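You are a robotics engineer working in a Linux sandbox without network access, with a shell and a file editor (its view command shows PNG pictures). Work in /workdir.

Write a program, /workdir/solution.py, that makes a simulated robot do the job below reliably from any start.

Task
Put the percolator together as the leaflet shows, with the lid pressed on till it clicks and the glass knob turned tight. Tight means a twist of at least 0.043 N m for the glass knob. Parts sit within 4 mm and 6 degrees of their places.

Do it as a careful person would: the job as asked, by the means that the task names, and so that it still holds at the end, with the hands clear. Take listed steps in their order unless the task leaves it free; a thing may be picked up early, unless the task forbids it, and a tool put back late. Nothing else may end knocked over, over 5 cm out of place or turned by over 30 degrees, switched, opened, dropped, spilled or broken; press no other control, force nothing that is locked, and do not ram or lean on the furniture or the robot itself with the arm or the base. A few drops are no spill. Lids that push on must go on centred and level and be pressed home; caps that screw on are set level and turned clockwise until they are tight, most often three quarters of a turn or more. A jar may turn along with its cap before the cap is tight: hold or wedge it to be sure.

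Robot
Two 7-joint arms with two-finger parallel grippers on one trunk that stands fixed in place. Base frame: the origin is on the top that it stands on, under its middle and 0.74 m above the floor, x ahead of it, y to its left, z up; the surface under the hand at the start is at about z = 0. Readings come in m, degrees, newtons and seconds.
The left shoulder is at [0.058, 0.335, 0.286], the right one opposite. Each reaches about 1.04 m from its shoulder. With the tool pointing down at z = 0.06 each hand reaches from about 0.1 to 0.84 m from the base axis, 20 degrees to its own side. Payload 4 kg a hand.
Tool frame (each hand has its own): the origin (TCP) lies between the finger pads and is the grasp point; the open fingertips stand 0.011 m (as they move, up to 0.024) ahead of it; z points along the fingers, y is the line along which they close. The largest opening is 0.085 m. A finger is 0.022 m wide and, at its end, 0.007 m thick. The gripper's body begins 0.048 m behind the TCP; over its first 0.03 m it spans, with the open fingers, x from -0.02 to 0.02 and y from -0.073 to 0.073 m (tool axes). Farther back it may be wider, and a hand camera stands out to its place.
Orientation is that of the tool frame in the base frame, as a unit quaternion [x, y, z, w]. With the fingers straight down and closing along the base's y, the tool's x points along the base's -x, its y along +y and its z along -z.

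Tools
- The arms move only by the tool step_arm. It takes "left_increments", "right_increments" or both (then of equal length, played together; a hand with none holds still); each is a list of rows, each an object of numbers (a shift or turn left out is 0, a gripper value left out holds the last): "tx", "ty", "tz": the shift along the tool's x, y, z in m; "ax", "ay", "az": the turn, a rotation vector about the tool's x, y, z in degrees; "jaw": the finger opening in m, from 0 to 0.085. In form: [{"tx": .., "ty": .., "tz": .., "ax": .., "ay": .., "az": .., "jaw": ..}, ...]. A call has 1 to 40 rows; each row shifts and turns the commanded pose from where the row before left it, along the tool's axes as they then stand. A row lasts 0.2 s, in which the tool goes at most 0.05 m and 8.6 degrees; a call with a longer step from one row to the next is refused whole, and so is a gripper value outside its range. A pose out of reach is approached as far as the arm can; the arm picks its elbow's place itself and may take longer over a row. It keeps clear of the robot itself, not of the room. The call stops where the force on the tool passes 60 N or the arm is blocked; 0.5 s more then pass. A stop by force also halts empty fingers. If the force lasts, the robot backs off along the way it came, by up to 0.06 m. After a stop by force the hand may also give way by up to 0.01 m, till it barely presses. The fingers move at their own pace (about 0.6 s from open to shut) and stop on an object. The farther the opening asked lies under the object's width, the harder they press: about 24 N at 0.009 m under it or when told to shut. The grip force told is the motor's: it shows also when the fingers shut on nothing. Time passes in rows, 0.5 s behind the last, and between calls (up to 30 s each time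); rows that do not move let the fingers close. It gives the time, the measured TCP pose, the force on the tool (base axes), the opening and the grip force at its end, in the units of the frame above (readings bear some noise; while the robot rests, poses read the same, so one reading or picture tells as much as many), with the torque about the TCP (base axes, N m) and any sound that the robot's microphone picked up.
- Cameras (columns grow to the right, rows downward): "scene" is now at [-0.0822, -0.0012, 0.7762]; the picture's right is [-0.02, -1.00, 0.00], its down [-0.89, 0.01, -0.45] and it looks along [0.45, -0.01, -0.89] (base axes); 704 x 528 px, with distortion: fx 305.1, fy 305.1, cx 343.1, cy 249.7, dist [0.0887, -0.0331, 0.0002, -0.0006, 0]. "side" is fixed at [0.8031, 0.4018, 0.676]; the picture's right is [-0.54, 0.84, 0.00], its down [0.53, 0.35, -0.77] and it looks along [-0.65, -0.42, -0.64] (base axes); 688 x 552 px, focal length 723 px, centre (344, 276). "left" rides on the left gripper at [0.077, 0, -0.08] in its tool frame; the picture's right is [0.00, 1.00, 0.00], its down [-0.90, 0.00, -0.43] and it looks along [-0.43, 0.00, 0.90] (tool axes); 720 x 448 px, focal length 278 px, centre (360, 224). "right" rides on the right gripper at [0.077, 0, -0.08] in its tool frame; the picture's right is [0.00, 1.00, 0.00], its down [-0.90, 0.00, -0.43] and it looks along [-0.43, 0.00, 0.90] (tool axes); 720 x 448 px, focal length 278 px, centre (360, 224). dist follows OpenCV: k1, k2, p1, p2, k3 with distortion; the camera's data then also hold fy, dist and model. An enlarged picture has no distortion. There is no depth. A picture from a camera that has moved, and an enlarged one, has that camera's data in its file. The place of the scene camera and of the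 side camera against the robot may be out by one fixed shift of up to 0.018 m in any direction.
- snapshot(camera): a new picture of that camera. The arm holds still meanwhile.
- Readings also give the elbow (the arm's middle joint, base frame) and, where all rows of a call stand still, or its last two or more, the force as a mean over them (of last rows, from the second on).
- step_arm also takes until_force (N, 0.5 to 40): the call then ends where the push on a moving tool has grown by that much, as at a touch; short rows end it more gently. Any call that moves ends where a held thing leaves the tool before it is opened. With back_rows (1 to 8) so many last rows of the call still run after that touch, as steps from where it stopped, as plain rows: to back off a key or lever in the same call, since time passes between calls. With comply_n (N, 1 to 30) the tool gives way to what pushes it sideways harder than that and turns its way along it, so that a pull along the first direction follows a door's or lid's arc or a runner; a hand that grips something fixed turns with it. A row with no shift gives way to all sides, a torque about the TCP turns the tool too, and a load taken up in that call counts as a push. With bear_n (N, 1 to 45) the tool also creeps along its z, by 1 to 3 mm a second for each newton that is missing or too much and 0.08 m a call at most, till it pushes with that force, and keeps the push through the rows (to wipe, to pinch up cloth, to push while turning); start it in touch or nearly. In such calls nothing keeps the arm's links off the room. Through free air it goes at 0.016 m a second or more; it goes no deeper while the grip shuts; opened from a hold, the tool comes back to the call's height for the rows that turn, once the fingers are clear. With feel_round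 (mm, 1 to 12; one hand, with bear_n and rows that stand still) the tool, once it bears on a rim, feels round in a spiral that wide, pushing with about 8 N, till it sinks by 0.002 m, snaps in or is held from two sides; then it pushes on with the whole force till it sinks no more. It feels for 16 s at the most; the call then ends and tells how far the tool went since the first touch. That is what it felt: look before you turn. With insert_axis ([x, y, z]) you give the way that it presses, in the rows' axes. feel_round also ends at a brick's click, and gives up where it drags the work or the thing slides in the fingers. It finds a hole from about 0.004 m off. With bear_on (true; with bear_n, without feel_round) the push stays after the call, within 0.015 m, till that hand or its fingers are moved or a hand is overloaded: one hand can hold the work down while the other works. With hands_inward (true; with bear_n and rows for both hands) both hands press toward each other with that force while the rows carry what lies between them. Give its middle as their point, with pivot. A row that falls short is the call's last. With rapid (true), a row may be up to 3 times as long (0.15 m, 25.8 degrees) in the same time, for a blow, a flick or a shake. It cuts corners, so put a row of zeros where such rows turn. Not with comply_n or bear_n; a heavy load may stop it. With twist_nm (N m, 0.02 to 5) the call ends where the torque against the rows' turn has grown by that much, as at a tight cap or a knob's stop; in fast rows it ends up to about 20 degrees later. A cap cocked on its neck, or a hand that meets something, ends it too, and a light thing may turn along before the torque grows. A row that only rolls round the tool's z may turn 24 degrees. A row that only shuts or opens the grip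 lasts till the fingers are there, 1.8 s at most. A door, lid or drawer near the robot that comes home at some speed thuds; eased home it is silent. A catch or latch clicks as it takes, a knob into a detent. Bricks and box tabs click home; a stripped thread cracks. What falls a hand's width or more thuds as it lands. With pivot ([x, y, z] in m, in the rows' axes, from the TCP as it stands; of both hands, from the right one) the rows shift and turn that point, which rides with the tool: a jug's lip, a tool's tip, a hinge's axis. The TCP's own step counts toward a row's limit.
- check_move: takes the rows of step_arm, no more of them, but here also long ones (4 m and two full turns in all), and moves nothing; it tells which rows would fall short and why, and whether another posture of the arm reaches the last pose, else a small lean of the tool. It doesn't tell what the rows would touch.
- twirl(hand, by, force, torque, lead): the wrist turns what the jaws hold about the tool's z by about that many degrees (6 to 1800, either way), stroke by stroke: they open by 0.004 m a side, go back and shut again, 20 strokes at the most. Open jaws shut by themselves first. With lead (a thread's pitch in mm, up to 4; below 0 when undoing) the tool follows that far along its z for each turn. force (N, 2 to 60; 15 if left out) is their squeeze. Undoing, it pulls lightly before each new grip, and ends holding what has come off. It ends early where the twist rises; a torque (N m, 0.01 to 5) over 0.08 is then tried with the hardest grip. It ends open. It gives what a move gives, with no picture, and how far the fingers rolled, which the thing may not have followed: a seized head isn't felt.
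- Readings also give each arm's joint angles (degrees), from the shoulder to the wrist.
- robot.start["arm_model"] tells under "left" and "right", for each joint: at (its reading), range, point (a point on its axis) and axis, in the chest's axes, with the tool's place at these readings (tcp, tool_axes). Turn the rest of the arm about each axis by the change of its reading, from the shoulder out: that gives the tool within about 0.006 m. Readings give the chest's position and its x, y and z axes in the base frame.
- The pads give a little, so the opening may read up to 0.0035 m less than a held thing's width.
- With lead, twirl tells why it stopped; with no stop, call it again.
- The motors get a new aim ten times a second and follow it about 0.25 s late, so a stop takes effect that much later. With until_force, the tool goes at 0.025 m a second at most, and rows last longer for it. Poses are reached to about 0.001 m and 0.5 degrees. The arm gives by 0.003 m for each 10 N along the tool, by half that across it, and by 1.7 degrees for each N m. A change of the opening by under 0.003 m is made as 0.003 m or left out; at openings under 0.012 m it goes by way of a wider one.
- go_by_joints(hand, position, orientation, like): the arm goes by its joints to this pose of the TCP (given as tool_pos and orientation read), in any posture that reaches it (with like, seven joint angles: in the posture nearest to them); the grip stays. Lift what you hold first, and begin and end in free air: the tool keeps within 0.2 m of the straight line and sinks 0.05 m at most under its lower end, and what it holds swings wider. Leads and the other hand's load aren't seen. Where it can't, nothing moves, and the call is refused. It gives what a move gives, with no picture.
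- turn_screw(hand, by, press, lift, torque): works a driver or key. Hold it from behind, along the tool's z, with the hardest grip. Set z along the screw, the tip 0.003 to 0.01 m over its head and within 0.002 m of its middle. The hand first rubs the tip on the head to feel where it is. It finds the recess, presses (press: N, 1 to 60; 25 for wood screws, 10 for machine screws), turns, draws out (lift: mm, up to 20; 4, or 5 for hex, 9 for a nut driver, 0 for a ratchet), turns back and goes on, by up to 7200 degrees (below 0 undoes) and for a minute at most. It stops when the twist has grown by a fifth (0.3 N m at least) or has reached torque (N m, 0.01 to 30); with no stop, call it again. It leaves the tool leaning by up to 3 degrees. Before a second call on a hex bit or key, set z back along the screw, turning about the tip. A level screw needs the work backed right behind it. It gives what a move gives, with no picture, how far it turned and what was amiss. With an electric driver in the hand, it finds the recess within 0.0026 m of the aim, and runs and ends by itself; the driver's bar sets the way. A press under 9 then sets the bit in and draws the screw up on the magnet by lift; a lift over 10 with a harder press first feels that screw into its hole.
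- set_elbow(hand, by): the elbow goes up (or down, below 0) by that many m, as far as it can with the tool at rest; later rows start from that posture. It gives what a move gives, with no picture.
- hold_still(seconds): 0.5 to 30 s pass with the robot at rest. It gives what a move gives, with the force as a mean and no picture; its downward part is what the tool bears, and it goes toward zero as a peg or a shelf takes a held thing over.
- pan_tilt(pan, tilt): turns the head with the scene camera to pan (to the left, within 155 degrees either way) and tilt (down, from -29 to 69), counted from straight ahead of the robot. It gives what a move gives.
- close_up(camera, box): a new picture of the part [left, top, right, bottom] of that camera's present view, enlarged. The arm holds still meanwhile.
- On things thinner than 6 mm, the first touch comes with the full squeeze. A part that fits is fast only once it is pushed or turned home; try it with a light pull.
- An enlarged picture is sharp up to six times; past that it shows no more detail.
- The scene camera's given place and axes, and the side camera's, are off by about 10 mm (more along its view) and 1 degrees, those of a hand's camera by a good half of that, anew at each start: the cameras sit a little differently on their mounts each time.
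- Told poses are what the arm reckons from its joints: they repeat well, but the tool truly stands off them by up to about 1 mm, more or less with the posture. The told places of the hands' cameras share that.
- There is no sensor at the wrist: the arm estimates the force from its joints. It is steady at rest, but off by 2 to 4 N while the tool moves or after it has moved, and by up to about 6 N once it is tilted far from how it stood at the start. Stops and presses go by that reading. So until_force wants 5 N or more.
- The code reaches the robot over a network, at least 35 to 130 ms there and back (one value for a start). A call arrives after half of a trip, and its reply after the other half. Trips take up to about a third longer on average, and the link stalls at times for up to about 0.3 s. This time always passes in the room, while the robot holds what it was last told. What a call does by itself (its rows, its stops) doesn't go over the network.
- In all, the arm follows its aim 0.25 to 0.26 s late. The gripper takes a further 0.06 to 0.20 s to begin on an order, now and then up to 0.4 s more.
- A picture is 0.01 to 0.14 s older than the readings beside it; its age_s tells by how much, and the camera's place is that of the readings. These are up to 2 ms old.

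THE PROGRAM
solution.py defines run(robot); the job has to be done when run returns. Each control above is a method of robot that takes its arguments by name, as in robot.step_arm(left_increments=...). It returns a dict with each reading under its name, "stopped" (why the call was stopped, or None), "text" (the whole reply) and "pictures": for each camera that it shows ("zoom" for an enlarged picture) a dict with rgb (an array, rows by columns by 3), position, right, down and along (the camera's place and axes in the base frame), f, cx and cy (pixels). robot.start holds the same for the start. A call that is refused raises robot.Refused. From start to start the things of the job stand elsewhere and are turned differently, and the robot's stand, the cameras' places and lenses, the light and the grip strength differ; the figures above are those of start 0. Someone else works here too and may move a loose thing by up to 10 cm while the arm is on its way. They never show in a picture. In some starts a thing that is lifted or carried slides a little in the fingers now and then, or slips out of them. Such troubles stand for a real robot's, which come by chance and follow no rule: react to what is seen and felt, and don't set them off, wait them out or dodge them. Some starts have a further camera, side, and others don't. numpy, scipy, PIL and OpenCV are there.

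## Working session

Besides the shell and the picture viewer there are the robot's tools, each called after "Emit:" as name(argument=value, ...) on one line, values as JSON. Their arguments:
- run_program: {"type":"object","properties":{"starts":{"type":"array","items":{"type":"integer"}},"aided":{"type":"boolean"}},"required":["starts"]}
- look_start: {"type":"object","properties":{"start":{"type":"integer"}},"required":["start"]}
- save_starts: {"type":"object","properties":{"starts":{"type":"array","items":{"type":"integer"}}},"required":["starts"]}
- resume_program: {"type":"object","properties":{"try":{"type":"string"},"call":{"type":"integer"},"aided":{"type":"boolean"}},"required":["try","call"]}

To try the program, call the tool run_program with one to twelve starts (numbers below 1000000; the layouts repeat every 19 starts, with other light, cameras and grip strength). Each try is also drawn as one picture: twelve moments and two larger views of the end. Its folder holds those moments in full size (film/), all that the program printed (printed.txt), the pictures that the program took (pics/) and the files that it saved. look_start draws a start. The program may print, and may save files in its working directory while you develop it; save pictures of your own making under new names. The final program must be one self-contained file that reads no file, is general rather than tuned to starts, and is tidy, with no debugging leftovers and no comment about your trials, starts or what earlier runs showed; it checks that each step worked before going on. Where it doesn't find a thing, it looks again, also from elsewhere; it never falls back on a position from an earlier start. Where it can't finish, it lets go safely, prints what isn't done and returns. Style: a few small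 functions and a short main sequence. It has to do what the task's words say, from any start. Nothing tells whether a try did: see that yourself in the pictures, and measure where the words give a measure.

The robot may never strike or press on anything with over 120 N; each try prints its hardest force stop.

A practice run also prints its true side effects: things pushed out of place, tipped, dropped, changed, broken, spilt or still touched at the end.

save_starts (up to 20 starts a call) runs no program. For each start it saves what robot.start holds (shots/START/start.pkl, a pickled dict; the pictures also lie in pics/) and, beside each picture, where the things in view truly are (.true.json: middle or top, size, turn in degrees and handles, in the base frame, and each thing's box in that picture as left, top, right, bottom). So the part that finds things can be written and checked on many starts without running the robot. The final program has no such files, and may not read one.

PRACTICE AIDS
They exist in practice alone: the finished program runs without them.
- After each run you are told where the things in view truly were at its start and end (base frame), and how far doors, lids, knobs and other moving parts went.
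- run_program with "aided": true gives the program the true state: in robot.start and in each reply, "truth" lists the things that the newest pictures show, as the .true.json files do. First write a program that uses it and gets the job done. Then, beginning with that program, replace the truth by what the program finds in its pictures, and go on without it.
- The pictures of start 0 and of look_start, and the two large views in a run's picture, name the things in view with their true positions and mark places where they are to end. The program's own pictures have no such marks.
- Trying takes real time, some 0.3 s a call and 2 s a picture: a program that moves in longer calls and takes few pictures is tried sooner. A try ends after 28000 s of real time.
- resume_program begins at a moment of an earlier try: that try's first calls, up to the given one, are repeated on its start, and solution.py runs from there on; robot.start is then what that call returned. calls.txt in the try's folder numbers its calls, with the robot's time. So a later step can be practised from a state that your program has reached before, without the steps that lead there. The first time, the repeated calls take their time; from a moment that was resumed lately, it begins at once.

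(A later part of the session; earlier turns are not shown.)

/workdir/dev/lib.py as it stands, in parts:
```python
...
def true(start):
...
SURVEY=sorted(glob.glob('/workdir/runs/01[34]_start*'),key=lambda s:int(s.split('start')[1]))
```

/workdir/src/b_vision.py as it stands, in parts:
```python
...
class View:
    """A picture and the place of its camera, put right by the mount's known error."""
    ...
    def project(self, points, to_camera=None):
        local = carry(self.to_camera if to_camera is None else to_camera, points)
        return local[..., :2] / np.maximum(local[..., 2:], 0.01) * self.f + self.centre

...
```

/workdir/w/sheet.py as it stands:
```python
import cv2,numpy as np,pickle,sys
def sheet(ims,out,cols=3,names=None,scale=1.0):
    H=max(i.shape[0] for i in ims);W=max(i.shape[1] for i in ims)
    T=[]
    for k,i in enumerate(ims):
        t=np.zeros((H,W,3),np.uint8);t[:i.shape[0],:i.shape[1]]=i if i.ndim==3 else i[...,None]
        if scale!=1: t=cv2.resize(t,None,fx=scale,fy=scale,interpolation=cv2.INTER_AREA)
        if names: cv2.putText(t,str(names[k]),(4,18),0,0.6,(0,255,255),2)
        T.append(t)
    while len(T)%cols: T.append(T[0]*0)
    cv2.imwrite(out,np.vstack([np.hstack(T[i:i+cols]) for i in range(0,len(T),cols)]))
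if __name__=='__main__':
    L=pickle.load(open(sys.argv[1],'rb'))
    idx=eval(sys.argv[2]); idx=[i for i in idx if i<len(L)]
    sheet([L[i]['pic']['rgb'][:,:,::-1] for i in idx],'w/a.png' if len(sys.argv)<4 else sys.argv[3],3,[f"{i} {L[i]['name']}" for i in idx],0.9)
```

```bash
kill -- -$(cat /tmp/bash_jobs.1000/49ea416cc9a7/pid) 2>/dev/null; cd /workdir; ls; ls src dev runs; wc src/*.py; cat src/a_shapes.py
```

```text
dev
pics
runs
shots
solution.py
src
start0
w
dev:
cal0.py
cal1.py
hb.py
lib.py
prof.py
prof2.py
t_scene.py
v1.py
x0.py
x1.py

runs:
003_start0
004_start0
005_start0
006_start10
006_start17
006_start6
007_start0
008_start4
009_start4
010_start4
011_start4
012_start4
013_start19
013_start20
013_start21
013_start22
013_start23
013_start24
013_start25
013_start26
013_start27
013_start28
013_start29
013_start30
014_start31
014_start32
014_start33
014_start34
014_start35
014_start36
014_start37

src:
a_shapes.py
b_vision.py
c_search.py
  185  1214  8651 src/a_shapes.py
  148   972  8304 src/b_vision.py
   45   326  2327 src/c_search.py
  378  2512 19282 total
"""Puts the percolator together: pump stem, spring, basket, filter disc, spreader plate, lid, glass knob.

Every part is a body of revolution. It is found by laying its outline over the edges in the pictures,
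and the same shapes tell where the hands have room. Lengths are in m and angles in degrees.
"""
from copy import copy
from functools import lru_cache
from itertools import product

import cv2
import numpy as np
from numpy.linalg import inv, norm
from scipy.optimize import least_squares
from scipy.spatial import ConvexHull
from scipy.spatial.transform import Rotation

# ---------------------------------------------------------------- shapes

# Half sections as (radius, height) in mm, counterclockwise.
SECTIONS = {
    'pot': [(0, 0), (56, 0), (52.55, 129), (49.55, 129), (52.5, 4), (0, 4)],
    'stem': [(0, 0), (27.1, 0), (24.1, 7), (4.4, 13.5), (4.4, 41), (7.5, 41), (7.5, 44), (4.4, 44), (4.4, 138),
             (3.5, 142), (2.6, 142), (2.6, 120), (0, 120)],
    'spring': [(5.2, 0), (6.85, 0), (6.85, 18), (5.2, 18)],
    'basket': [(5.3, 0), (41, 0), (41.3, 47.4), (42.5, 50), (39.9, 50), (38.5, 4), (6.7, 4), (6.7, 49), (5.5, 49)],
    'filter': [(7.8, 0), (37.2, 0), (37.2, 2), (10.7, 2), (10.7, 16), (7.8, 16)],
    'spreader': [(5.5, 0), (44.2, 0), (44.2, 2), (8.6, 2), (8.6, 14), (5.9, 14)],
    'lid': [(11.3, 15), (45.8, 7), (45.8, 0), (48, 0), (49.4, 7), (53.7, 7), (53.7, 9), (14.9, 18), (14.9, 28),
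            (11.3, 28)],
    'knob': [(7, 0), (10.2, 0), (10.4, 8), (16.4, 8), (16.4, 24.2), (12, 31.2), (0, 31.2), (0, 28), (7, 24.2)],
}
# Straight edges in mm: the pot's spout and handle (along its x), the leaflet's sheet (facing its -x).
WIRES = {
    'pot': [[(-51, 16, 129), (-74, 0, 129), (-51, -16, 129)], [(53, 9, 124), (64, 9, 124), (64, -9, 124), (53, -9, 124)],
            [(66, 7, 116), (88, 7, 116), (103, 7, 100), (103, 7, 70), (92, 7, 40), (92, -7, 40), (103, -7, 70), (103, -7, 100),
             (88, -7, 116), (66, -7, 116)]],
    'leaflet': [[(-96, -210, 3), (-96, 210, 3), (93, 210, 265), (93, -210, 265), (-96, -210, 3)]],
}
UP = np.array([0., 0., 1.])


def unit(v):
    return v / (norm(v, axis=-1, keepdims=True) + 1e-12)


def pose(place=(0, 0, 0), yaw=0., pitch=0., roll=0.):
    matrix = np.eye(4)
    matrix[:3, :3] = Rotation.from_euler('ZYX', [yaw, pitch, roll], degrees=True).as_matrix()
    matrix[:3, 3] = place
    return matrix


def nudge(change):
    """The pose for a shift (m) and a rotation vector (radians)."""
    matrix = np.eye(4)
    matrix[:3, :3], matrix[:3, 3] = cv2.Rodrigues(np.array(change[3:], float))[0], change[:3]
    return matrix


def carry(matrix, points):
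    return np.asarray(points) @ matrix[:3, :3].T + matrix[:3, 3]


def heading(v):
    return np.degrees(np.arctan2(v[1], v[0]))


def angle(a, b):
    return np.degrees(np.arccos(np.clip(unit(a) @ unit(b), -1, 1)))


def along(corners, gap):
    """Points on a chain of straight lines, and the lines' directions there."""
    rows = [np.r_[a + t * (b - a), unit(b - a)] for a, b in zip(corners, corners[1:])
            for n in [int(norm(b - a) / gap) + 1] for t in (np.arange(n) + .5) / n]
    return np.hsplit(np.array(rows), 2)


def ring(radius, height, count):
    a = np.linspace(0, 2 * np.pi, count, endpoint=False)
    return np.c_[radius * np.cos(a), radius * np.sin(a), height + 0 * a], np.c_[-np.sin(a), np.cos(a), 0 * a]


@lru_cache
def distance_table(name):
    """Signed distance to the section at 4 cells a mm, by height (from -50 mm) and radius."""
    solid = np.zeros((1000, 800), np.uint8)
    for side in (1, -1):
        corners = (np.array(SECTIONS[name]) * [side, 1] + [100, 50]) * 4
        cv2.fillPoly(solid, [np.round(corners * 16).astype(np.int32)], 1, shift=4)
    table = cv2.distanceTransform(1 - solid, cv2.DIST_L2, 5) - cv2.distanceTransform(solid, cv2.DIST_L2, 5)
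    return (table[:, 400:] + 1) / 4000


@lru_cache
def skin(name):
    """Points all over a thing's surface."""
    if name == 'leaflet':
        side = along(np.array([(96, 0, 3), *WIRES[name][0][1:3]]) * [1e-3, 0, 1e-3], 0.012)[0]
        return np.vstack([side + [0, y, 0] for y in np.linspace(-0.21, 0.21, 36)])
    section = np.array(SECTIONS[name] + SECTIONS[name][:1]) / 1000
    rings = [ring(r, h, int(r / 0.001) + 6)[0] for r, h in np.vstack([section, along(section, 0.008)[0]])]
    return np.vstack(rings + [along(np.array(wire) / 1000, 0.004)[0] for wire in WIRES.get(name, [])])


class Thing:
    """A named shape at a pose. Its z is its axis, from the middle of its foot upward."""

    def __init__(self, name, at, match=0.):
        self.name, self.at, self.match = name, at, match
        self.foot, self.axis = at[:3, 3], at[:3, 2]
        self.radius, self.height = np.max(SECTIONS.get(name, [(230, 265)]), 0) / 1000
        self.middle = self.foot + self.axis * self.height / 2
        self.top = self.foot + self.axis * self.height
        self.size = np.hypot(self.radius, self.height / 2)
        self.tilt = angle(self.axis, UP)

    def moved(self, by):
        return Thing(self.name, by @ self.at, self.match)

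    def points(self):
        return carry(self.at, skin(self.name))

    def pieces(self):
        """Convex sets of points that together make up the thing."""
        rings = [ring(r, h, 24)[0] for r, h in np.array(SECTIONS.get(self.name, [])) / 1000]
        pieces = [np.vstack(pair) for pair in zip(rings, rings[1:])] + [np.array(wire) / 1000 for wire in WIRES.get(self.name, [])]
        return [carry(self.at, piece) for piece in pieces]

    def distance(self, points):
        local = carry(inv(self.at), points)
        row, column = (local[..., 2] + 0.05) * 4000, np.hypot(local[..., 0], local[..., 1]) * 4000
        i, j = np.clip(row, 0, 999), np.minimum(column, 399)
        return distance_table(self.name)[(i + .5).astype(int), (j + .5).astype(int)] + np.hypot(row - i, column - j) / 4000

    def outline(self, eye, gap):
        """Points and directions, in the thing's own frame, of its edges as seen from the eye."""
        eye, glass = carry(inv(self.at), eye), self.name == 'knob'
        lines = [along(np.array(wire) / 1000, gap) for wire in WIRES.get(self.name, [])]
        section = np.array(SECTIONS.get(self.name, [])) / 1000
        for (r0, h0), (r, h), (r1, h1) in zip(np.roll(section, 1, 0), section, np.roll(section, -1, 0)):
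            if r > 0 and (glass or (r - r0) * (h1 - h) > (h - h0) * (r1 - r)):
                lines.append(ring(r, h, int(2 * np.pi * (r + 0.2 * self.size) / gap)))
            if abs(h1 - h) > 0.003 and r + r1 > 0 and (glass or h1 > h):
                cosine = (r + (r1 - r) / (h1 - h) * (eye[2] - h)) / norm(eye[:2])
                for side in (1, -1) if abs(cosine) < 1 else ():
                    turn = pose(yaw=heading(eye) + side * np.degrees(np.arccos(cosine)))
                    lines.append(along(carry(turn, [(r, 0, h), (r1, 0, h1)]), gap))
        points, directions = map(np.vstack, zip(*lines))
        if not glass and self.name in SECTIONS:
            shown = ~hidden(points, eye, [Thing(self.name, np.eye(4))], 2 * self.size)
            points, directions = points[shown], directions[shown]
        return points, directions


def hidden(points, eye, solids, depth=0.16):
    rays = points[:, None] + unit(eye - points)[:, None] * np.arange(0.0008, depth, 0.001)[:, None]
    return np.any([solid.distance(rays).min(1) < 0 for solid in solids] + [np.zeros(len(points), bool)], 0)


def fingertip(opening):
    """How far the fingertips stand ahead of the tool's origin."""
    return 0.024 - 9 * (opening / 2 - 0.005) ** 2


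class Hand:
    """The gripper, its camera and the wrist as boxes, mirrored in the tool's y."""

    def __init__(self, at, opening):
        self.at = at
        g, t = 500 * opening, 1000 * fingertip(opening)
        self.boxes = np.array([
            [(-11, g, t - 38), (11, g + 7, t)], [(-8, g, t - 40), (8, g + 14, t - 7)],
            [(-19, g, t - 54), (19, g + 19, t - 40)], [(-19, 6, -48), (19, g + 33, t - 52)],
            [(-20, -9, -80), (20, 73, -48)], [(-40, -9, -150), (40, 62, -78)], [(-48, -9, -330), (48, 48, -150)],
            [(30, -9, -120), (98, 20, -84)], [(30, -9, -205), (85, 46, -150)]]) / 1000

    def distance(self, points, boxes=slice(None)):
        local = carry(inv(self.at), points)[..., None, :]
        local[..., 1] = abs(local[..., 1])
        return np.maximum(self.boxes[boxes, 0] - local, local - self.boxes[boxes, 1]).max(-1).min(-1)

    def pieces(self):
        corners = np.array([list(product(*box.T)) for box in self.boxes])
        return carry(self.at, np.vstack([corners, corners * [1, -1, 1]]))
```

```bash
cd /workdir; cat src/b_vision.py src/c_search.py; cat dev/lib.py
```

```text
# ---------------------------------------------------------------- seeing

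FAINT = 1.5e-4  # squared contrast at which an edge counts half


class View:
    """A picture and the place of its camera, put right by the mount's known error."""

    def __init__(self, picture, mount=np.eye(4)):
        self.told = pose(picture['position'])
        self.told[:3, :3] = Rotation.from_matrix(np.c_[picture['right'], picture['down'], picture['along']]).as_matrix()
        self.to_camera = inv(self.told @ mount)
        self.eye = (self.told @ mount)[:3, 3]
        self.f, self.centre = picture['f'], np.array([picture['cx'], picture['cy']]) - 0.5
        self.image = np.sqrt(picture['rgb'].astype(np.float32) / 255 + 0.02)
        self.open, self.fields = np.zeros(self.image.shape[:2], np.uint8), {}
        self.open[4:-4, 4:-4] = 1

    def cover(self, solids):
        """A copy of the view that takes no notice of where these solids show."""
        view = copy(self)
        view.open = self.open.copy()
        for piece in (piece for solid in solids for piece in solid.pieces()):
            if carry(self.to_camera, piece)[:, 2].min() > 0.01:
                hull = cv2.convexHull(self.project(piece).astype(np.int32))
                cv2.fillConvexPoly(view.open, hull, 0)
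                cv2.polylines(view.open, [hull], True, 0, 5)
        return view

    def project(self, points, to_camera=None):
        local = carry(self.to_camera if to_camera is None else to_camera, points)
        return local[..., :2] / np.maximum(local[..., 2:], 0.01) * self.f + self.centre

    def pixel(self, point):
        """The size of a pixel at that point."""
        return max(carry(self.to_camera, point)[2], 0.01) / self.f

    def shows(self, points):
        column, row = np.clip(self.project(points), 0, np.array(self.open.shape[::-1]) - 1).astype(int).T
        return self.open[row, column] > 0

    def normals(self, points, directions):
        return unit(self.project(points + 1e-4 * directions) - self.project(points))[:, ::-1] * [1, -1]

    def field(self, blur):
        """Squared contrast, with the edge's direction as a doubled angle, and the same squashed to 0..1."""
        blur = round(max(blur, 1) * 2) / 2
        if blur not in self.fields:
            smooth = cv2.GaussianBlur(self.image, (0, 0), blur)
            smooth += 1.5 * (smooth - smooth.mean(2, keepdims=True))
            x, y = (cv2.Sobel(smooth, -1, *way, scale=blur / 8) for way in ((1, 0), (0, 1)))
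            field = np.dstack([(x * x - y * y).sum(2), (2 * x * y).sum(2)])
            self.fields[blur] = field, field / (norm(field, axis=2, keepdims=True) + FAINT)
        return self.fields[blur]

    def edges(self, points, directions, reach):
        """For each point the edge next to it: its pixel, its normal and its strength (0..1)."""
        size = self.pixel(points.mean(0))
        span, normals = max(reach / size, 1.5), self.normals(points, directions)
        steps = np.linspace(-span, span, 41)
        pixels = self.project(points)[:, None] + normals[:, None] * steps[:, None]
        field = self.field(max(span / 8, 0.00015 / size))[0]
        across = (cv2.remap(field, pixels.astype(np.float32), None, cv2.INTER_CUBIC) * doubled(normals)[:, None]).sum(2)
        peak = (across[:, 1:-1] > across[:, :-2]) & (across[:, 1:-1] >= across[:, 2:])
        contrast = np.sqrt(np.maximum(across[:, 1:-1], 0)) * peak
        best = (contrast / (contrast + 0.03) * np.exp(-1.5 * (steps[1:-1] / span) ** 2)).argmax(1)
        rows = np.arange(len(points))
        return pixels[rows, best + 1], normals, contrast[rows, best] ** 2 / (contrast[rows, best] ** 2 + FAINT)

    def agreement(self, points, directions, grain):
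        """How well the picture's edges run along these lines: about 0 by chance, 1 at best."""
        field = self.field(grain / self.pixel(points.mean(0)))[1]
        met = cv2.remap(field, self.project(points)[None].astype(np.float32), None, cv2.INTER_LINEAR)[0]
        return (met * doubled(self.normals(points, directions))).sum(1)

    def marks(self, thing, solids=()):
        """The part of a thing's outline that is in plain view, and what share of the whole that is."""
        points, directions = thing.outline(self.eye, thing.size / 22)
        placed = carry(thing.at, points)
        shown = self.shows(placed) & ~hidden(placed, self.eye, solids)
        return points[shown], directions[shown], shown.mean()


def doubled(normals):
    return np.c_[normals[:, 0] ** 2 - normals[:, 1] ** 2, 2 * normals[:, 0] * normals[:, 1]]


def settle(model, slack, views, marks, reaches):
    """Draws outlines onto edges. model(change, view) is the thing's pose as that view's camera takes it.

    Returns the change, in which each number is held back by its slack.
    """
    change = np.zeros(len(slack))

    def misses(change):
        return np.concatenate([
            ((view.project(points, view.to_camera @ model(change, view)) - pixels) * normals).sum(1) * size
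            for view, (points, *_), (pixels, normals, _), size in zip(views, marks, found, sizes)])

    for reach in reaches:
        ats = [model(change, view) for view in views]
        found = [view.edges(carry(at, points), directions @ at[:3, :3].T, reach)
                 for view, at, (points, directions, _) in zip(views, ats, marks)]
        sizes = [view.pixel(carry(at, points.mean(0))) for view, at, (points, *_) in zip(views, ats, marks)]
        strength = np.concatenate([edges[2] for edges in found])
        scale = np.concatenate([np.full(len(edges[2]), max(reach / 3, size / 2)) for edges, size in zip(found, sizes)])
        for _ in range(5):
            miss = misses(change) / scale
            slope = np.transpose([misses(change + 1e-3 * step) / scale - miss for step in np.diag(slack)]) * 1e3
            weighted = slope.T * strength / (1 + miss ** 2) / 4
            change -= slack * np.linalg.solve(weighted @ slope + np.eye(len(slack)), weighted @ miss + change / slack)
    return change


def fit(thing, views, slack, reach, frame=np.eye(4), solids=()):
    """The thing moved onto its edges. The slack (shift in mm, turn in degrees) is given in the frame's axes."""
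    seen = [(view, marks) for view in views for marks in [view.marks(thing, solids)] if len(marks[0]) > 20]
    if not seen:
        return Thing(thing.name, thing.at)
    frame = np.c_[frame[:, :3], [*thing.middle, 1]]
    local = inv(frame) @ thing.at
    change = settle(lambda change, _: frame @ nudge(change) @ local, np.r_[np.divide(slack[:3], 1000), np.radians(slack[3:])] + 1e-6,
                    *zip(*seen), np.geomspace(max(reach, 0.0006), 0.0006, 4))
    at = frame @ nudge(change) @ local
    met = [view.agreement(carry(at, points), directions @ at[:3, :3].T, 0.0003) for view, (points, directions, _) in seen]
    return Thing(thing.name, at, np.concatenate(met).mean() * min(1, 2 * max(marks[2] for _, marks in seen)))


def scan(view, thing, shifts, grain, count=2):
    """The thing at those of the shifts where its outline meets most edges."""
    points, directions = thing.outline(view.eye, thing.size / 8)
    points = carry(thing.at, points)
    ways = doubled(view.normals(points, directions @ thing.at[:3, :3].T)).astype(np.float32)
    field = view.field(grain / view.pixel(thing.middle))[1] * view.open[..., None]
    points, moves = carry(view.to_camera, points).astype(np.float32), (shifts @ view.to_camera[:3, :3].T).astype(np.float32)
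    kept = np.arange(len(shifts))
    for some, most in ((slice(None, None, 5), max(len(shifts) // 30, 50)), (slice(None), 50)):
        scores = []
        for chunk in np.array_split(kept, len(kept) // 20000 + 1):
            x, y, z = (points[some, k] + moves[chunk, k, None] for k in range(3))
            z = np.float32(view.f) / np.maximum(z, 0.01)
            met = cv2.remap(field, x * z + np.float32(view.centre[0]), y * z + np.float32(view.centre[1]), cv2.INTER_LINEAR)
            scores.append(met.reshape(len(chunk), -1) @ ways[some].ravel() / len(ways[some]))
        order = np.argsort(-np.concatenate(scores))[:most]
        kept, scores = kept[order], np.concatenate(scores)[order]
    return apart([Thing(thing.name, pose(shifts[k]) @ thing.at, score) for k, score in zip(kept, scores)], 4 * grain, count)


def apart(things, gap, count):
    """The best matches, leaving out those that repeat a better one."""
    best = []
    for thing in sorted(things, key=lambda thing: -thing.match):
        if len(best) < count and all(norm(thing.foot - other.foot) + norm(thing.top - other.top) > gap for other in best):
            best.append(thing)
    return best


@lru_cache
def rests(name):
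    """The tilts at which a part can lie still, each with the height of its middle."""
    section = np.array(SECTIONS[name]) / 1000
    hull = ConvexHull(np.vstack([section, section * [-1, 1]]) - [0, section[:, 1].max() / 2])
    return sorted((np.degrees(np.arctan2(abs(a), -b)), -c) for (a, b, c), (start, end)
                  in zip(hull.equations, hull.points[hull.simplices]) if a > -1e-6 and norm(end - start) > 0.007
                  and (start @ [b, -a]) * (end @ [b, -a]) < 0.003 * norm(end - start))


def grid(centre, span, step):
    steps = np.arange(-span, span + step / 2, step)
    return np.stack(np.meshgrid(steps + centre[0], steps + centre[1], 0), -1).reshape(-1, 3)


def search(view, name, centre, span, lying=False, floor=0.004, count=6):
    """Candidates for a part that stands (or lies) within the span round the centre, best first."""
    model = Thing(name, np.eye(4))
    grain = max(model.size / 25, view.pixel(np.r_[centre[:2], 0]))
    cells = int(span / (0.1 * view.eye[2])) + 1
    found = []
    for cell in grid(centre, span - span / cells, 2 * span / cells):
        for tilt, height in rests(name)[1:] if lying else rests(name)[:1]:
            yaws = np.linspace(0, 360, int(2.5 * model.size / grain) if 1 < tilt < 179 else 1, endpoint=False)
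            for yaw in yaws if view.shows(grid(cell, span / cells, span / cells / 2)).any() else ():
                thing = model.moved(pose(cell + UP * (floor + height), yaw, tilt) @ pose(-model.middle))
                found += scan(view, thing, grid((0, 0), span / cells, 1.5 * grain), grain)
    return apart(found, 6 * grain, count)


def find_leaflet(view):
    found = [thing for yaw in range(0, 360, 4)
             for thing in scan(view, Thing('leaflet', pose((0.5, 0, 0), yaw)), grid((0, 0), 0.45, 0.01), 0.006, 1)]
    return max((fit(thing, [view], (20, 20, 10, 0, 0, 5), 0.02) for thing in apart(found, 0, 4)), key=lambda thing: thing.match)
import sys,pickle,glob,json,time,types
sys.path[:0]=['/workdir/w']
from sheet import sheet
import numpy as np,cv2
cv2.setNumThreads(1)
def source(): return ''.join(open(f).read() for f in sorted(glob.glob('/workdir/src/*.py')))
open('/workdir/w/sol.py','w').write(source())
from sol import *
import sol
NAME={'stem':'pump stem','spring':'basket spring','basket':'coffee basket','filter':'filter disc','spreader':'spreader plate','lid':'percolator lid','knob':'glass knob','pot':'percolator pot','leaflet':'percolator leaflet'}
def true(start):
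    T={}
    for s in (start%19,start%19+19):
      for f in glob.glob(f'/workdir/shots/{s}/pics/*.true.json'):
        for t in json.load(open(f))['things']: T[t['name']]=t
    out={k:T[n] for k,n in NAME.items() if n in T}
    for k,t in out.items():
        t['c']=np.array(t['centre'])
        if k=='pot': a=np.radians(t['yaw']); t['c']=t['c']-0.0175*np.array([np.cos(a),np.sin(a),0])
    return out
def draw(view,things,im=None,col=(0,0,255)):
    if im is None: im=(255*np.clip(view.image,0,1)**1.5).astype(np.uint8)[:,:,::-1].copy()
    for t in things:
        for p in view.project(carry(t.at,view.marks(t)[0])): cv2.circle(im,tuple(np.round(p*16).astype(int).tolist()),10,col,-1,cv2.LINE_AA,4)
    return im
def mountof(x):
    m=np.eye(4); m[:3,:3]=Rotation.from_rotvec(x[:3]).as_matrix().T; m[:3,3]=x[3:6]; return m
def tool(r,h):
    T=np.eye(4);T[:3,:3]=Rotation.from_quat(r[h+'_orientation']).as_matrix();T[:3,3]=r[h+'_tool_pos']; return T
SURVEY=sorted(glob.glob('/workdir/runs/01[34]_start*'),key=lambda s:int(s.split('start')[1]))
```

```bash
cd /workdir; cat dev/x1.py; cat dev/t_scene.py; cat /tmp/bash_jobs.1000/49ea416cc9a7/stdout | tail -40
```

```text
import numpy as np, cv2, pickle, time
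from scipy.spatial.transform import Rotation as Rot
FLIP=np.diag([1.,-1,-1])
def frame(q):
    return Rot.from_euler('z',q[3],degrees=True).as_matrix()@FLIP@Rot.from_euler('YX',q[4:6],degrees=True).as_matrix()
STATE={}
class Arm:
    def __init__(s,robot,h):
        s.r=robot;s.h=h;STATE['last']=robot.start; s.side=1 if h=='left' else -1
        s.q=None; s.sync()
    @property
    def last(s): return STATE['last']
    def pose(s):
        return np.array(s.last[s.h+'_tool_pos']),Rot.from_quat(s.last[s.h+'_orientation']).as_matrix()
    def sync(s):
        p,R=s.pose()
        e=Rot.from_matrix(R@FLIP).as_euler('ZYX',degrees=True)*[1,-1,1]
        ref=np.degrees(np.arctan2(p[1]-s.side*.335,p[0]-.058))-s.side*s.last[s.h+'_joint angles'][6] if s.q is None else s.q[3]
        e[0]+=360*np.round((ref-e[0])/360)
        s.q=np.r_[p,e]
    def rows(s,q1,step=0.04,ang=7):
        q0=s.q
        n=int(max(1,np.ceil(np.linalg.norm(q1[:3]-q0[:3])/step),np.ceil(np.abs(q1[3:]-q0[3:]).sum()/ang)))
        Q=np.linspace(q0,q1,n+1); out=[]
        for a,b in zip(Q,Q[1:]):
            R=frame(a)
            out.append(dict(zip(('tx','ty','tz','ax','ay','az'),map(float,[*(R.T@(b-a)[:3]),*Rot.from_matrix(R.T@frame(b)).as_rotvec(degrees=True)]))))
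        return out
    def step(s,rows,**k):
        STATE['last']=s.r.step_arm(**{s.h+'_increments':rows},**k)
        t=s.last['text'].split('head pan')[1].split('\n')[1:]
        if t: print('   NOTE',t)
        return s.last
    def go(s,q,jaw=None,step=0.04,**k):
        q=np.r_[q,np.zeros(6-len(q))].astype(float)
        rows=s.rows(q,step)
        if jaw is not None: rows[0]['jaw']=jaw
        for i in range(0,len(rows),40):
            s.step(rows[i:i+40],**k)
            if s.last['stopped']: break
        p,Q=s.pose(); s.q=q
        print(s.h,'go',q.round(4).tolist(),'err',((p-q[:3])*1e3).round(1),Rot.from_matrix(frame(q).T@Q).as_rotvec(degrees=True).round(1),'t',s.last['t'],s.last[s.h+'_joint angles'],s.last[s.h+'_ft_force'],s.last[s.h+'_gripper_width'],s.last[s.h+'_finger_force'])
        if s.last['stopped'] or np.linalg.norm(p-q[:3])>0.005: s.sync()
        return s.last
    def jaw(s,w):
        s.step([{'jaw':w}]); print(s.h,'jaw',w,s.last[s.h+'_gripper_width'],s.last[s.h+'_finger_force'],s.last[s.h+'_ft_force'])
    def up(s,z,**k):
        return s.go(np.r_[s.q[:2],z,s.q[3:]],**k)
def proj(pic,P):
    d=np.asarray(P)-pic['position']
    z=d@pic['along']
    return np.stack([pic['cx']+pic['f']*(d@pic['right'])/z,pic['cy']+pic['f']*(d@pic['down'])/z],-1)
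LOG=[]
def handcam(a):
    p,R=a.pose()
    return dict(position=p+R@[.077,0,-.08],right=R@[0,1,0],down=R@[-.9026,0,-.4305],along=R@[-.4305,0,.9026],f=278,cx=360,cy=224)
def shot(a,name,P=None,rad=None):
    if P is None:
        r=a.r.snapshot(camera=a.h); pic=r['pictures'][a.h]
    else:
        c=handcam(a);u,v=proj(c,P);w=rad*278/((np.array(P)-c['position'])@c['along'])
        w=min(max(w,37),223);W=w*720/448
        u=np.clip(u,W,720-W);v=np.clip(v,w,448-w)
        r=a.r.close_up(camera=a.h,box=[int(u-W),int(v-w),int(u+W),int(v+w)]); pic=r['pictures']['zoom']
    LOG.append(dict(name=name,hand=a.h,pic=pic,read={k:v for k,v in a.last.items() if k!='pictures'},truth=r.get('truth')))
    return pic
def dump():
    pickle.dump(LOG,open('log.pkl','wb'))
def truth(r):
    return {t['name']:t for t in r['truth']}
def potaxis(T):
    t=T['percolator pot'];a=np.radians(t['yaw'])
    return np.array([t['centre'][0]-0.0175*np.cos(a),t['centre'][1]-0.0175*np.sin(a),0.129])
def calviews(a,pot):
    hd=np.degrees(np.arctan2(pot[1]-a.side*.335,pot[0]-.058))
    for yaw,d,z,lean in ((-100,0,0.22,0),(0,0.0,0.26,0),(100,0,0.22,0),(0,0.07,0.2,0),(0,0.0,0.18,25)):
        y=hd+yaw*a.side
        a.go([pot[0]-d*np.cos(np.radians(y)),pot[1]-d*np.sin(np.radians(y)),z,y,lean])
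        shot(a,'pot',pot,0.07)
from lib import *
from multiprocessing import Pool
def one(d):
    s=int(d.split('start')[1]); L=pickle.load(open(d+'/log.pkl','rb')); T=true(s); out=f'{s%19:2d} '
    V=[View(l['pic']) for l in L[1:]]; C=[(x,y) for x in (.28,.68) for y in (.36,0,-.36)]
    W=View(L[0]['pic']); lf=find_leaflet(W); lf=fit(lf,V,(20,20,10,0,0,5),0.015); known=[lf]
    out+=f"leaf {lf.match:.2f} {((lf.foot-T['leaflet']['c']*[1,1,0])*1e3).round()} {(heading(lf.at[:,0])-T['leaflet']['yaw']-90+180)%360-180:.0f}"
    bad=[]
    for name in 'pot basket lid filter spreader stem knob spring'.split():
        t0=time.time(); F=[]
        for v,c in zip(V,C):
            v=v.cover(known)
            for lying in (False,True) if name in ('knob','spring') else (False,):
              for t in search(v,name,c,0.2,lying,count=3):
                f=fit(t,[v],(5,5,15,2,2,10 if name=='pot' else 0),t.size/15); F.append((f,t,v))
        ok=[norm(t.middle[:2]-T[name]['c'][:2])<0.05 for f,t,v in F]
        g=lambda o,k:max([x[k].match for x,b in zip(F,ok) if b==o]+[0])
        best=max(F,key=lambda x:x[0].match+x[1].match)
        out+=f'|{name[:4]} {g(True,1):.2f}/{g(False,1):.2f} {g(True,0):.2f}/{g(False,0):.2f}'+(f' t{best[0].tilt:.0f} {time.time()-t0:.0f}s' if name in ('knob','spring') else '')
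        known.append(best[0])
        if name in ('knob','spring'):
            for o in (True,False):
                f,t,v=max([x for x,b in zip(F,ok) if b==o] or F,key=lambda x:x[0].match+x[1].match)
                bad.append(cv2.resize(cv2.getRectSubPix((255*np.clip(v.image,0,1)**2).astype(np.uint8)[:,:,::-1].copy(),(80,80),tuple(v.project(f.middle))),None,fx=1.2,fy=1.2))
    if s in (19,25): sheet([draw(v,known) for v in V],f'../w/s{s}.png',3,None,.8)
    return out,np.vstack(bad)
if __name__=='__main__':
    for k in SECTIONS: print(k,np.round(rests(k),3).tolist())
    B=[]
    with Pool(2) as p:
        for o,b in p.imap(one,SURVEY): print(o,flush=True); B.append(b)
    a=np.hstack(B); b=cv2.imread('../w/s25.png'); W=max(a.shape[1],b.shape[1])
    cv2.imwrite('../w/a.png',np.vstack([np.pad(x,((0,0),(0,W-x.shape[1]),(0,0))) for x in (a,b)]))
pot [[0.0, 0.064], [91.532, 0.054], [180.0, 0.064]]
stem [[0.0, 0.071], [99.341, 0.015]]
spring [[0.0, 0.009], [90.0, 0.007], [180.0, 0.009]]
basket [[0.0, 0.025], [88.282, 0.042], [180.0, 0.025]]
filter [[0.0, 0.008], [180.0, 0.008]]
spreader [[0.0, 0.007], [180.0, 0.007]]
lid [[0.0, 0.014], [180.0, 0.014]]
knob [[0.0, 0.016], [52.224, 0.018], [90.0, 0.016], [122.152, 0.018], [180.0, 0.016]]
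 0 leaf 0.60 [-31. -24. -23.] -1|pot 0.60/0.40 0.74/0.25|bask 0.78/0.61 0.77/0.43|lid 0.68/0.38 0.64/0.31|filt 0.86/0.41 0.91/0.37|spre 0.71/0.35 0.68/0.32|stem 0.65/0.31 0.80/0.26|knob 0.47/0.50 0.45/0.51 t90 112s|spri 0.73/0.66 0.72/0.71 t180 18s
 1 leaf 0.52 [-33.  11.  -7.] 0|pot 0.54/0.47 0.75/0.36|bask 0.77/0.63 0.79/0.48|lid 0.75/0.39 0.86/0.40|filt 0.87/0.42 0.93/0.32|spre 0.77/0.38 0.74/0.58|stem 0.49/0.31 0.79/0.23|knob 0.49/0.50 0.49/0.51 t90 111s|spri 0.62/0.66 0.66/0.74 t89 18s
 2 leaf 0.46 [-193.   50.   -3.] 173|pot 0.64/0.39 0.65/0.32|bask 0.80/0.60 0.77/0.45|lid 0.74/0.40 0.82/0.41|filt 0.80/0.50 0.87/0.43|spre 0.72/0.43 0.74/0.52|stem 0.35/0.30 0.61/0.25|knob 0.42/0.58 0.46/0.59 t85 143s|spri 0.62/0.69 0.60/0.70 t88 21s
 3 leaf 0.54 [-35.  13.  -2.] 1|pot 0.75/0.42 0.81/0.32|bask 0.79/0.51 0.76/0.40|lid 0.72/0.40 0.85/0.41|filt 0.87/0.45 0.91/0.37|spre 0.76/0.38 0.84/0.54|stem 0.47/0.33 0.76/0.32|knob 0.46/0.50 0.45/0.48 t90 121s|spri 0.67/0.71 0.71/0.69 t92 18s
 4 leaf 0.54 [-213. -164.   -0.] 171|pot 0.59/0.42 0.63/0.34|bask 0.80/0.65 0.81/0.50|lid 0.78/0.41 0.84/0.47|filt 0.78/0.44 0.87/0.40|spre 0.73/0.39 0.73/0.63|stem 0.59/0.32 0.80/0.26|knob 0.46/0.54 0.50/0.59 t88 140s|spri 0.58/0.73 0.60/0.78 t91 21s
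 5 leaf 0.36 [-29. -23.  -2.] -1|pot 0.60/0.50 0.74/0.35|bask 0.74/0.58 0.76/0.46|lid 0.79/0.36 0.90/0.34|filt 0.87/0.44 0.92/0.38|spre 0.71/0.37 0.81/0.57|stem 0.54/0.27 0.78/0.20|knob 0.43/0.52 0.46/0.55 t90 126s|spri 0.63/0.64 0.64/0.68 t91 18s
 6 leaf 0.32 [ -5. -36. -30.] -1|pot 0.68/0.48 0.73/0.34|bask 0.72/0.60 0.85/0.52|lid 0.71/0.44 0.80/0.37|filt 0.85/0.48 0.77/0.51|spre 0.73/0.42 0.72/0.67|stem 0.35/0.27 0.36/0.24|knob 0.00/0.42 0.00/0.41 t48 124s|spri 0.66/0.73 0.65/0.74 t88 19s
 7 leaf 0.62 [-182.  -72.   -4.] -180|pot 0.56/0.54 0.73/0.39|bask 0.73/0.59 0.76/0.46|lid 0.69/0.44 0.92/0.34|filt 0.88/0.42 0.92/0.53|spre 0.81/0.42 0.87/0.45|stem 0.55/0.34 0.83/0.25|knob 0.45/0.44 0.47/0.46 t1 129s|spri 0.66/0.68 0.64/0.68 t89 22s
```

```bash
cd /workdir/dev; export OMP_NUM_THREADS=1 OPENBLAS_NUM_THREADS=1; cat ../w/sheet.py; cat > t_crop.py <<'E'
from lib import *
B=[]
for d in SURVEY:
    s=int(d.split('start')[1]); L=pickle.load(open(d+'/log.pkl','rb')); T=true(s)
    col=[]
    for name in ('knob','spring'):
        best=None
        for l in L[1:]:
            v=View(l['pic']); p=v.project(T[name]['c']); e=norm(p-v.centre)
            if best is None or e<best[0]: best=(e,l,p)
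        col.append(cv2.resize(cv2.getRectSubPix(best[1]['pic']['rgb'][:,:,::-1].copy(),(70,70),tuple(best[2])),None,fx=2,fy=2,interpolation=cv2.INTER_CUBIC))
    B.append(np.vstack(col))
B.append(B[0]*0)
cv2.imwrite('../w/a.png',np.vstack([np.hstack(B[:10]),np.hstack(B[10:])]))
print(L[1]['pic']['rgb'].shape,L[1]['pic']['f'],L[0]['pic']['f'],L[0]['pic']['rgb'].shape)
E
python3 t_crop.py
```

```text
import cv2,numpy as np,pickle,sys
def sheet(ims,out,cols=3,names=None,scale=1.0):
    H=max(i.shape[0] for i in ims);W=max(i.shape[1] for i in ims)
    T=[]
    for k,i in enumerate(ims):
        t=np.zeros((H,W,3),np.uint8);t[:i.shape[0],:i.shape[1]]=i if i.ndim==3 else i[...,None]
        if scale!=1: t=cv2.resize(t,None,fx=scale,fy=scale,interpolation=cv2.INTER_AREA)
        if names: cv2.putText(t,str(names[k]),(4,18),0,0.6,(0,255,255),2)
        T.append(t)
    while len(T)%cols: T.append(T[0]*0)
    cv2.imwrite(out,np.vstack([np.hstack(T[i:i+cols]) for i in range(0,len(T),cols)]))
if __name__=='__main__':
    L=pickle.load(open(sys.argv[1],'rb'))
    idx=eval(sys.argv[2]); idx=[i for i in idx if i<len(L)]
    sheet([L[i]['pic']['rgb'][:,:,::-1] for i in idx],'w/a.png' if len(sys.argv)<4 else sys.argv[3],3,[f"{i} {L[i]['name']}" for i in idx],0.9)
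(525, 704, 3) 1115.8 332.5 (528, 704, 3)
```

View /workdir/w/a.png

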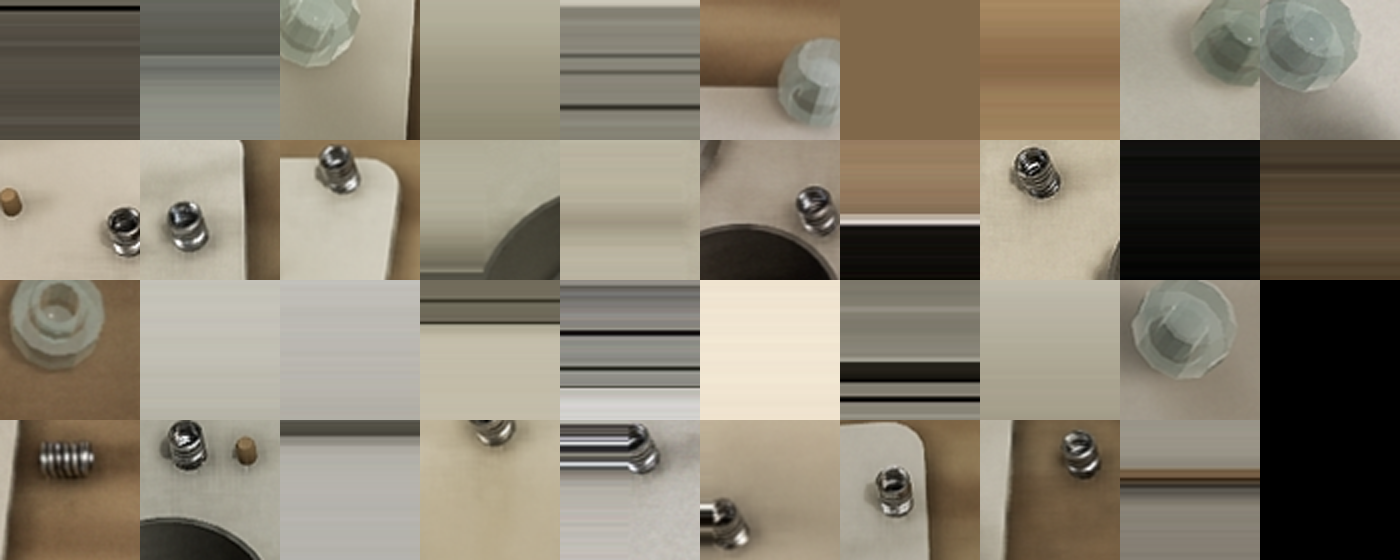

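```bash
cd /workdir; python3 - <<'E'
import sys; sys.path[:0]=['w']
from sheet import *
A=pickle.load(open('runs/008_start4/log.pkl','rb'));B=pickle.load(open('runs/009_start4/log.pkl','rb'))
I=[A[40],A[41],A[42],A[15],A[17],B[39],B[42],B[43],B[10]]
sheet([l['pic']['rgb'][:,:,::-1] for l in I],'w/a.png',3,[l['name'] for l in I],0.66)
for l in I: print(l['name'],l['pic']['f'],l['pic']['rgb'].shape)
E
ls runs/01[012]_start4; ls runs/006_start10 runs/006_start6
```

```text
glass knob before 1142.6 (448, 720, 3)
glass knob 1191.4 (448, 720, 3)
glass knob held 948.6 (448, 720, 3)
basket spring before 1627.3 (448, 720, 3)
basket spring held 1274.9 (448, 720, 3)
glass knob in 471.7 (448, 720, 3)
twirl 468.7 (448, 720, 3)
twirl 467.7 (448, 720, 3)
basket spring done 543.8 (448, 720, 3)
runs/010_start4:
calls.txt
film
film.png
pics
printed.txt
solution.py

runs/011_start4:
calls.txt
film
film.png
pics
printed.txt
solution.py

runs/012_start4:
calls.txt
film
film.png
pics
printed.txt
solution.py
runs/006_start10:
calls.txt
film
film.png
log.pkl
pics
printed.txt
solution.py

runs/006_start6:
calls.txt
film
film.png
log.pkl
pics
printed.txt
solution.py
```

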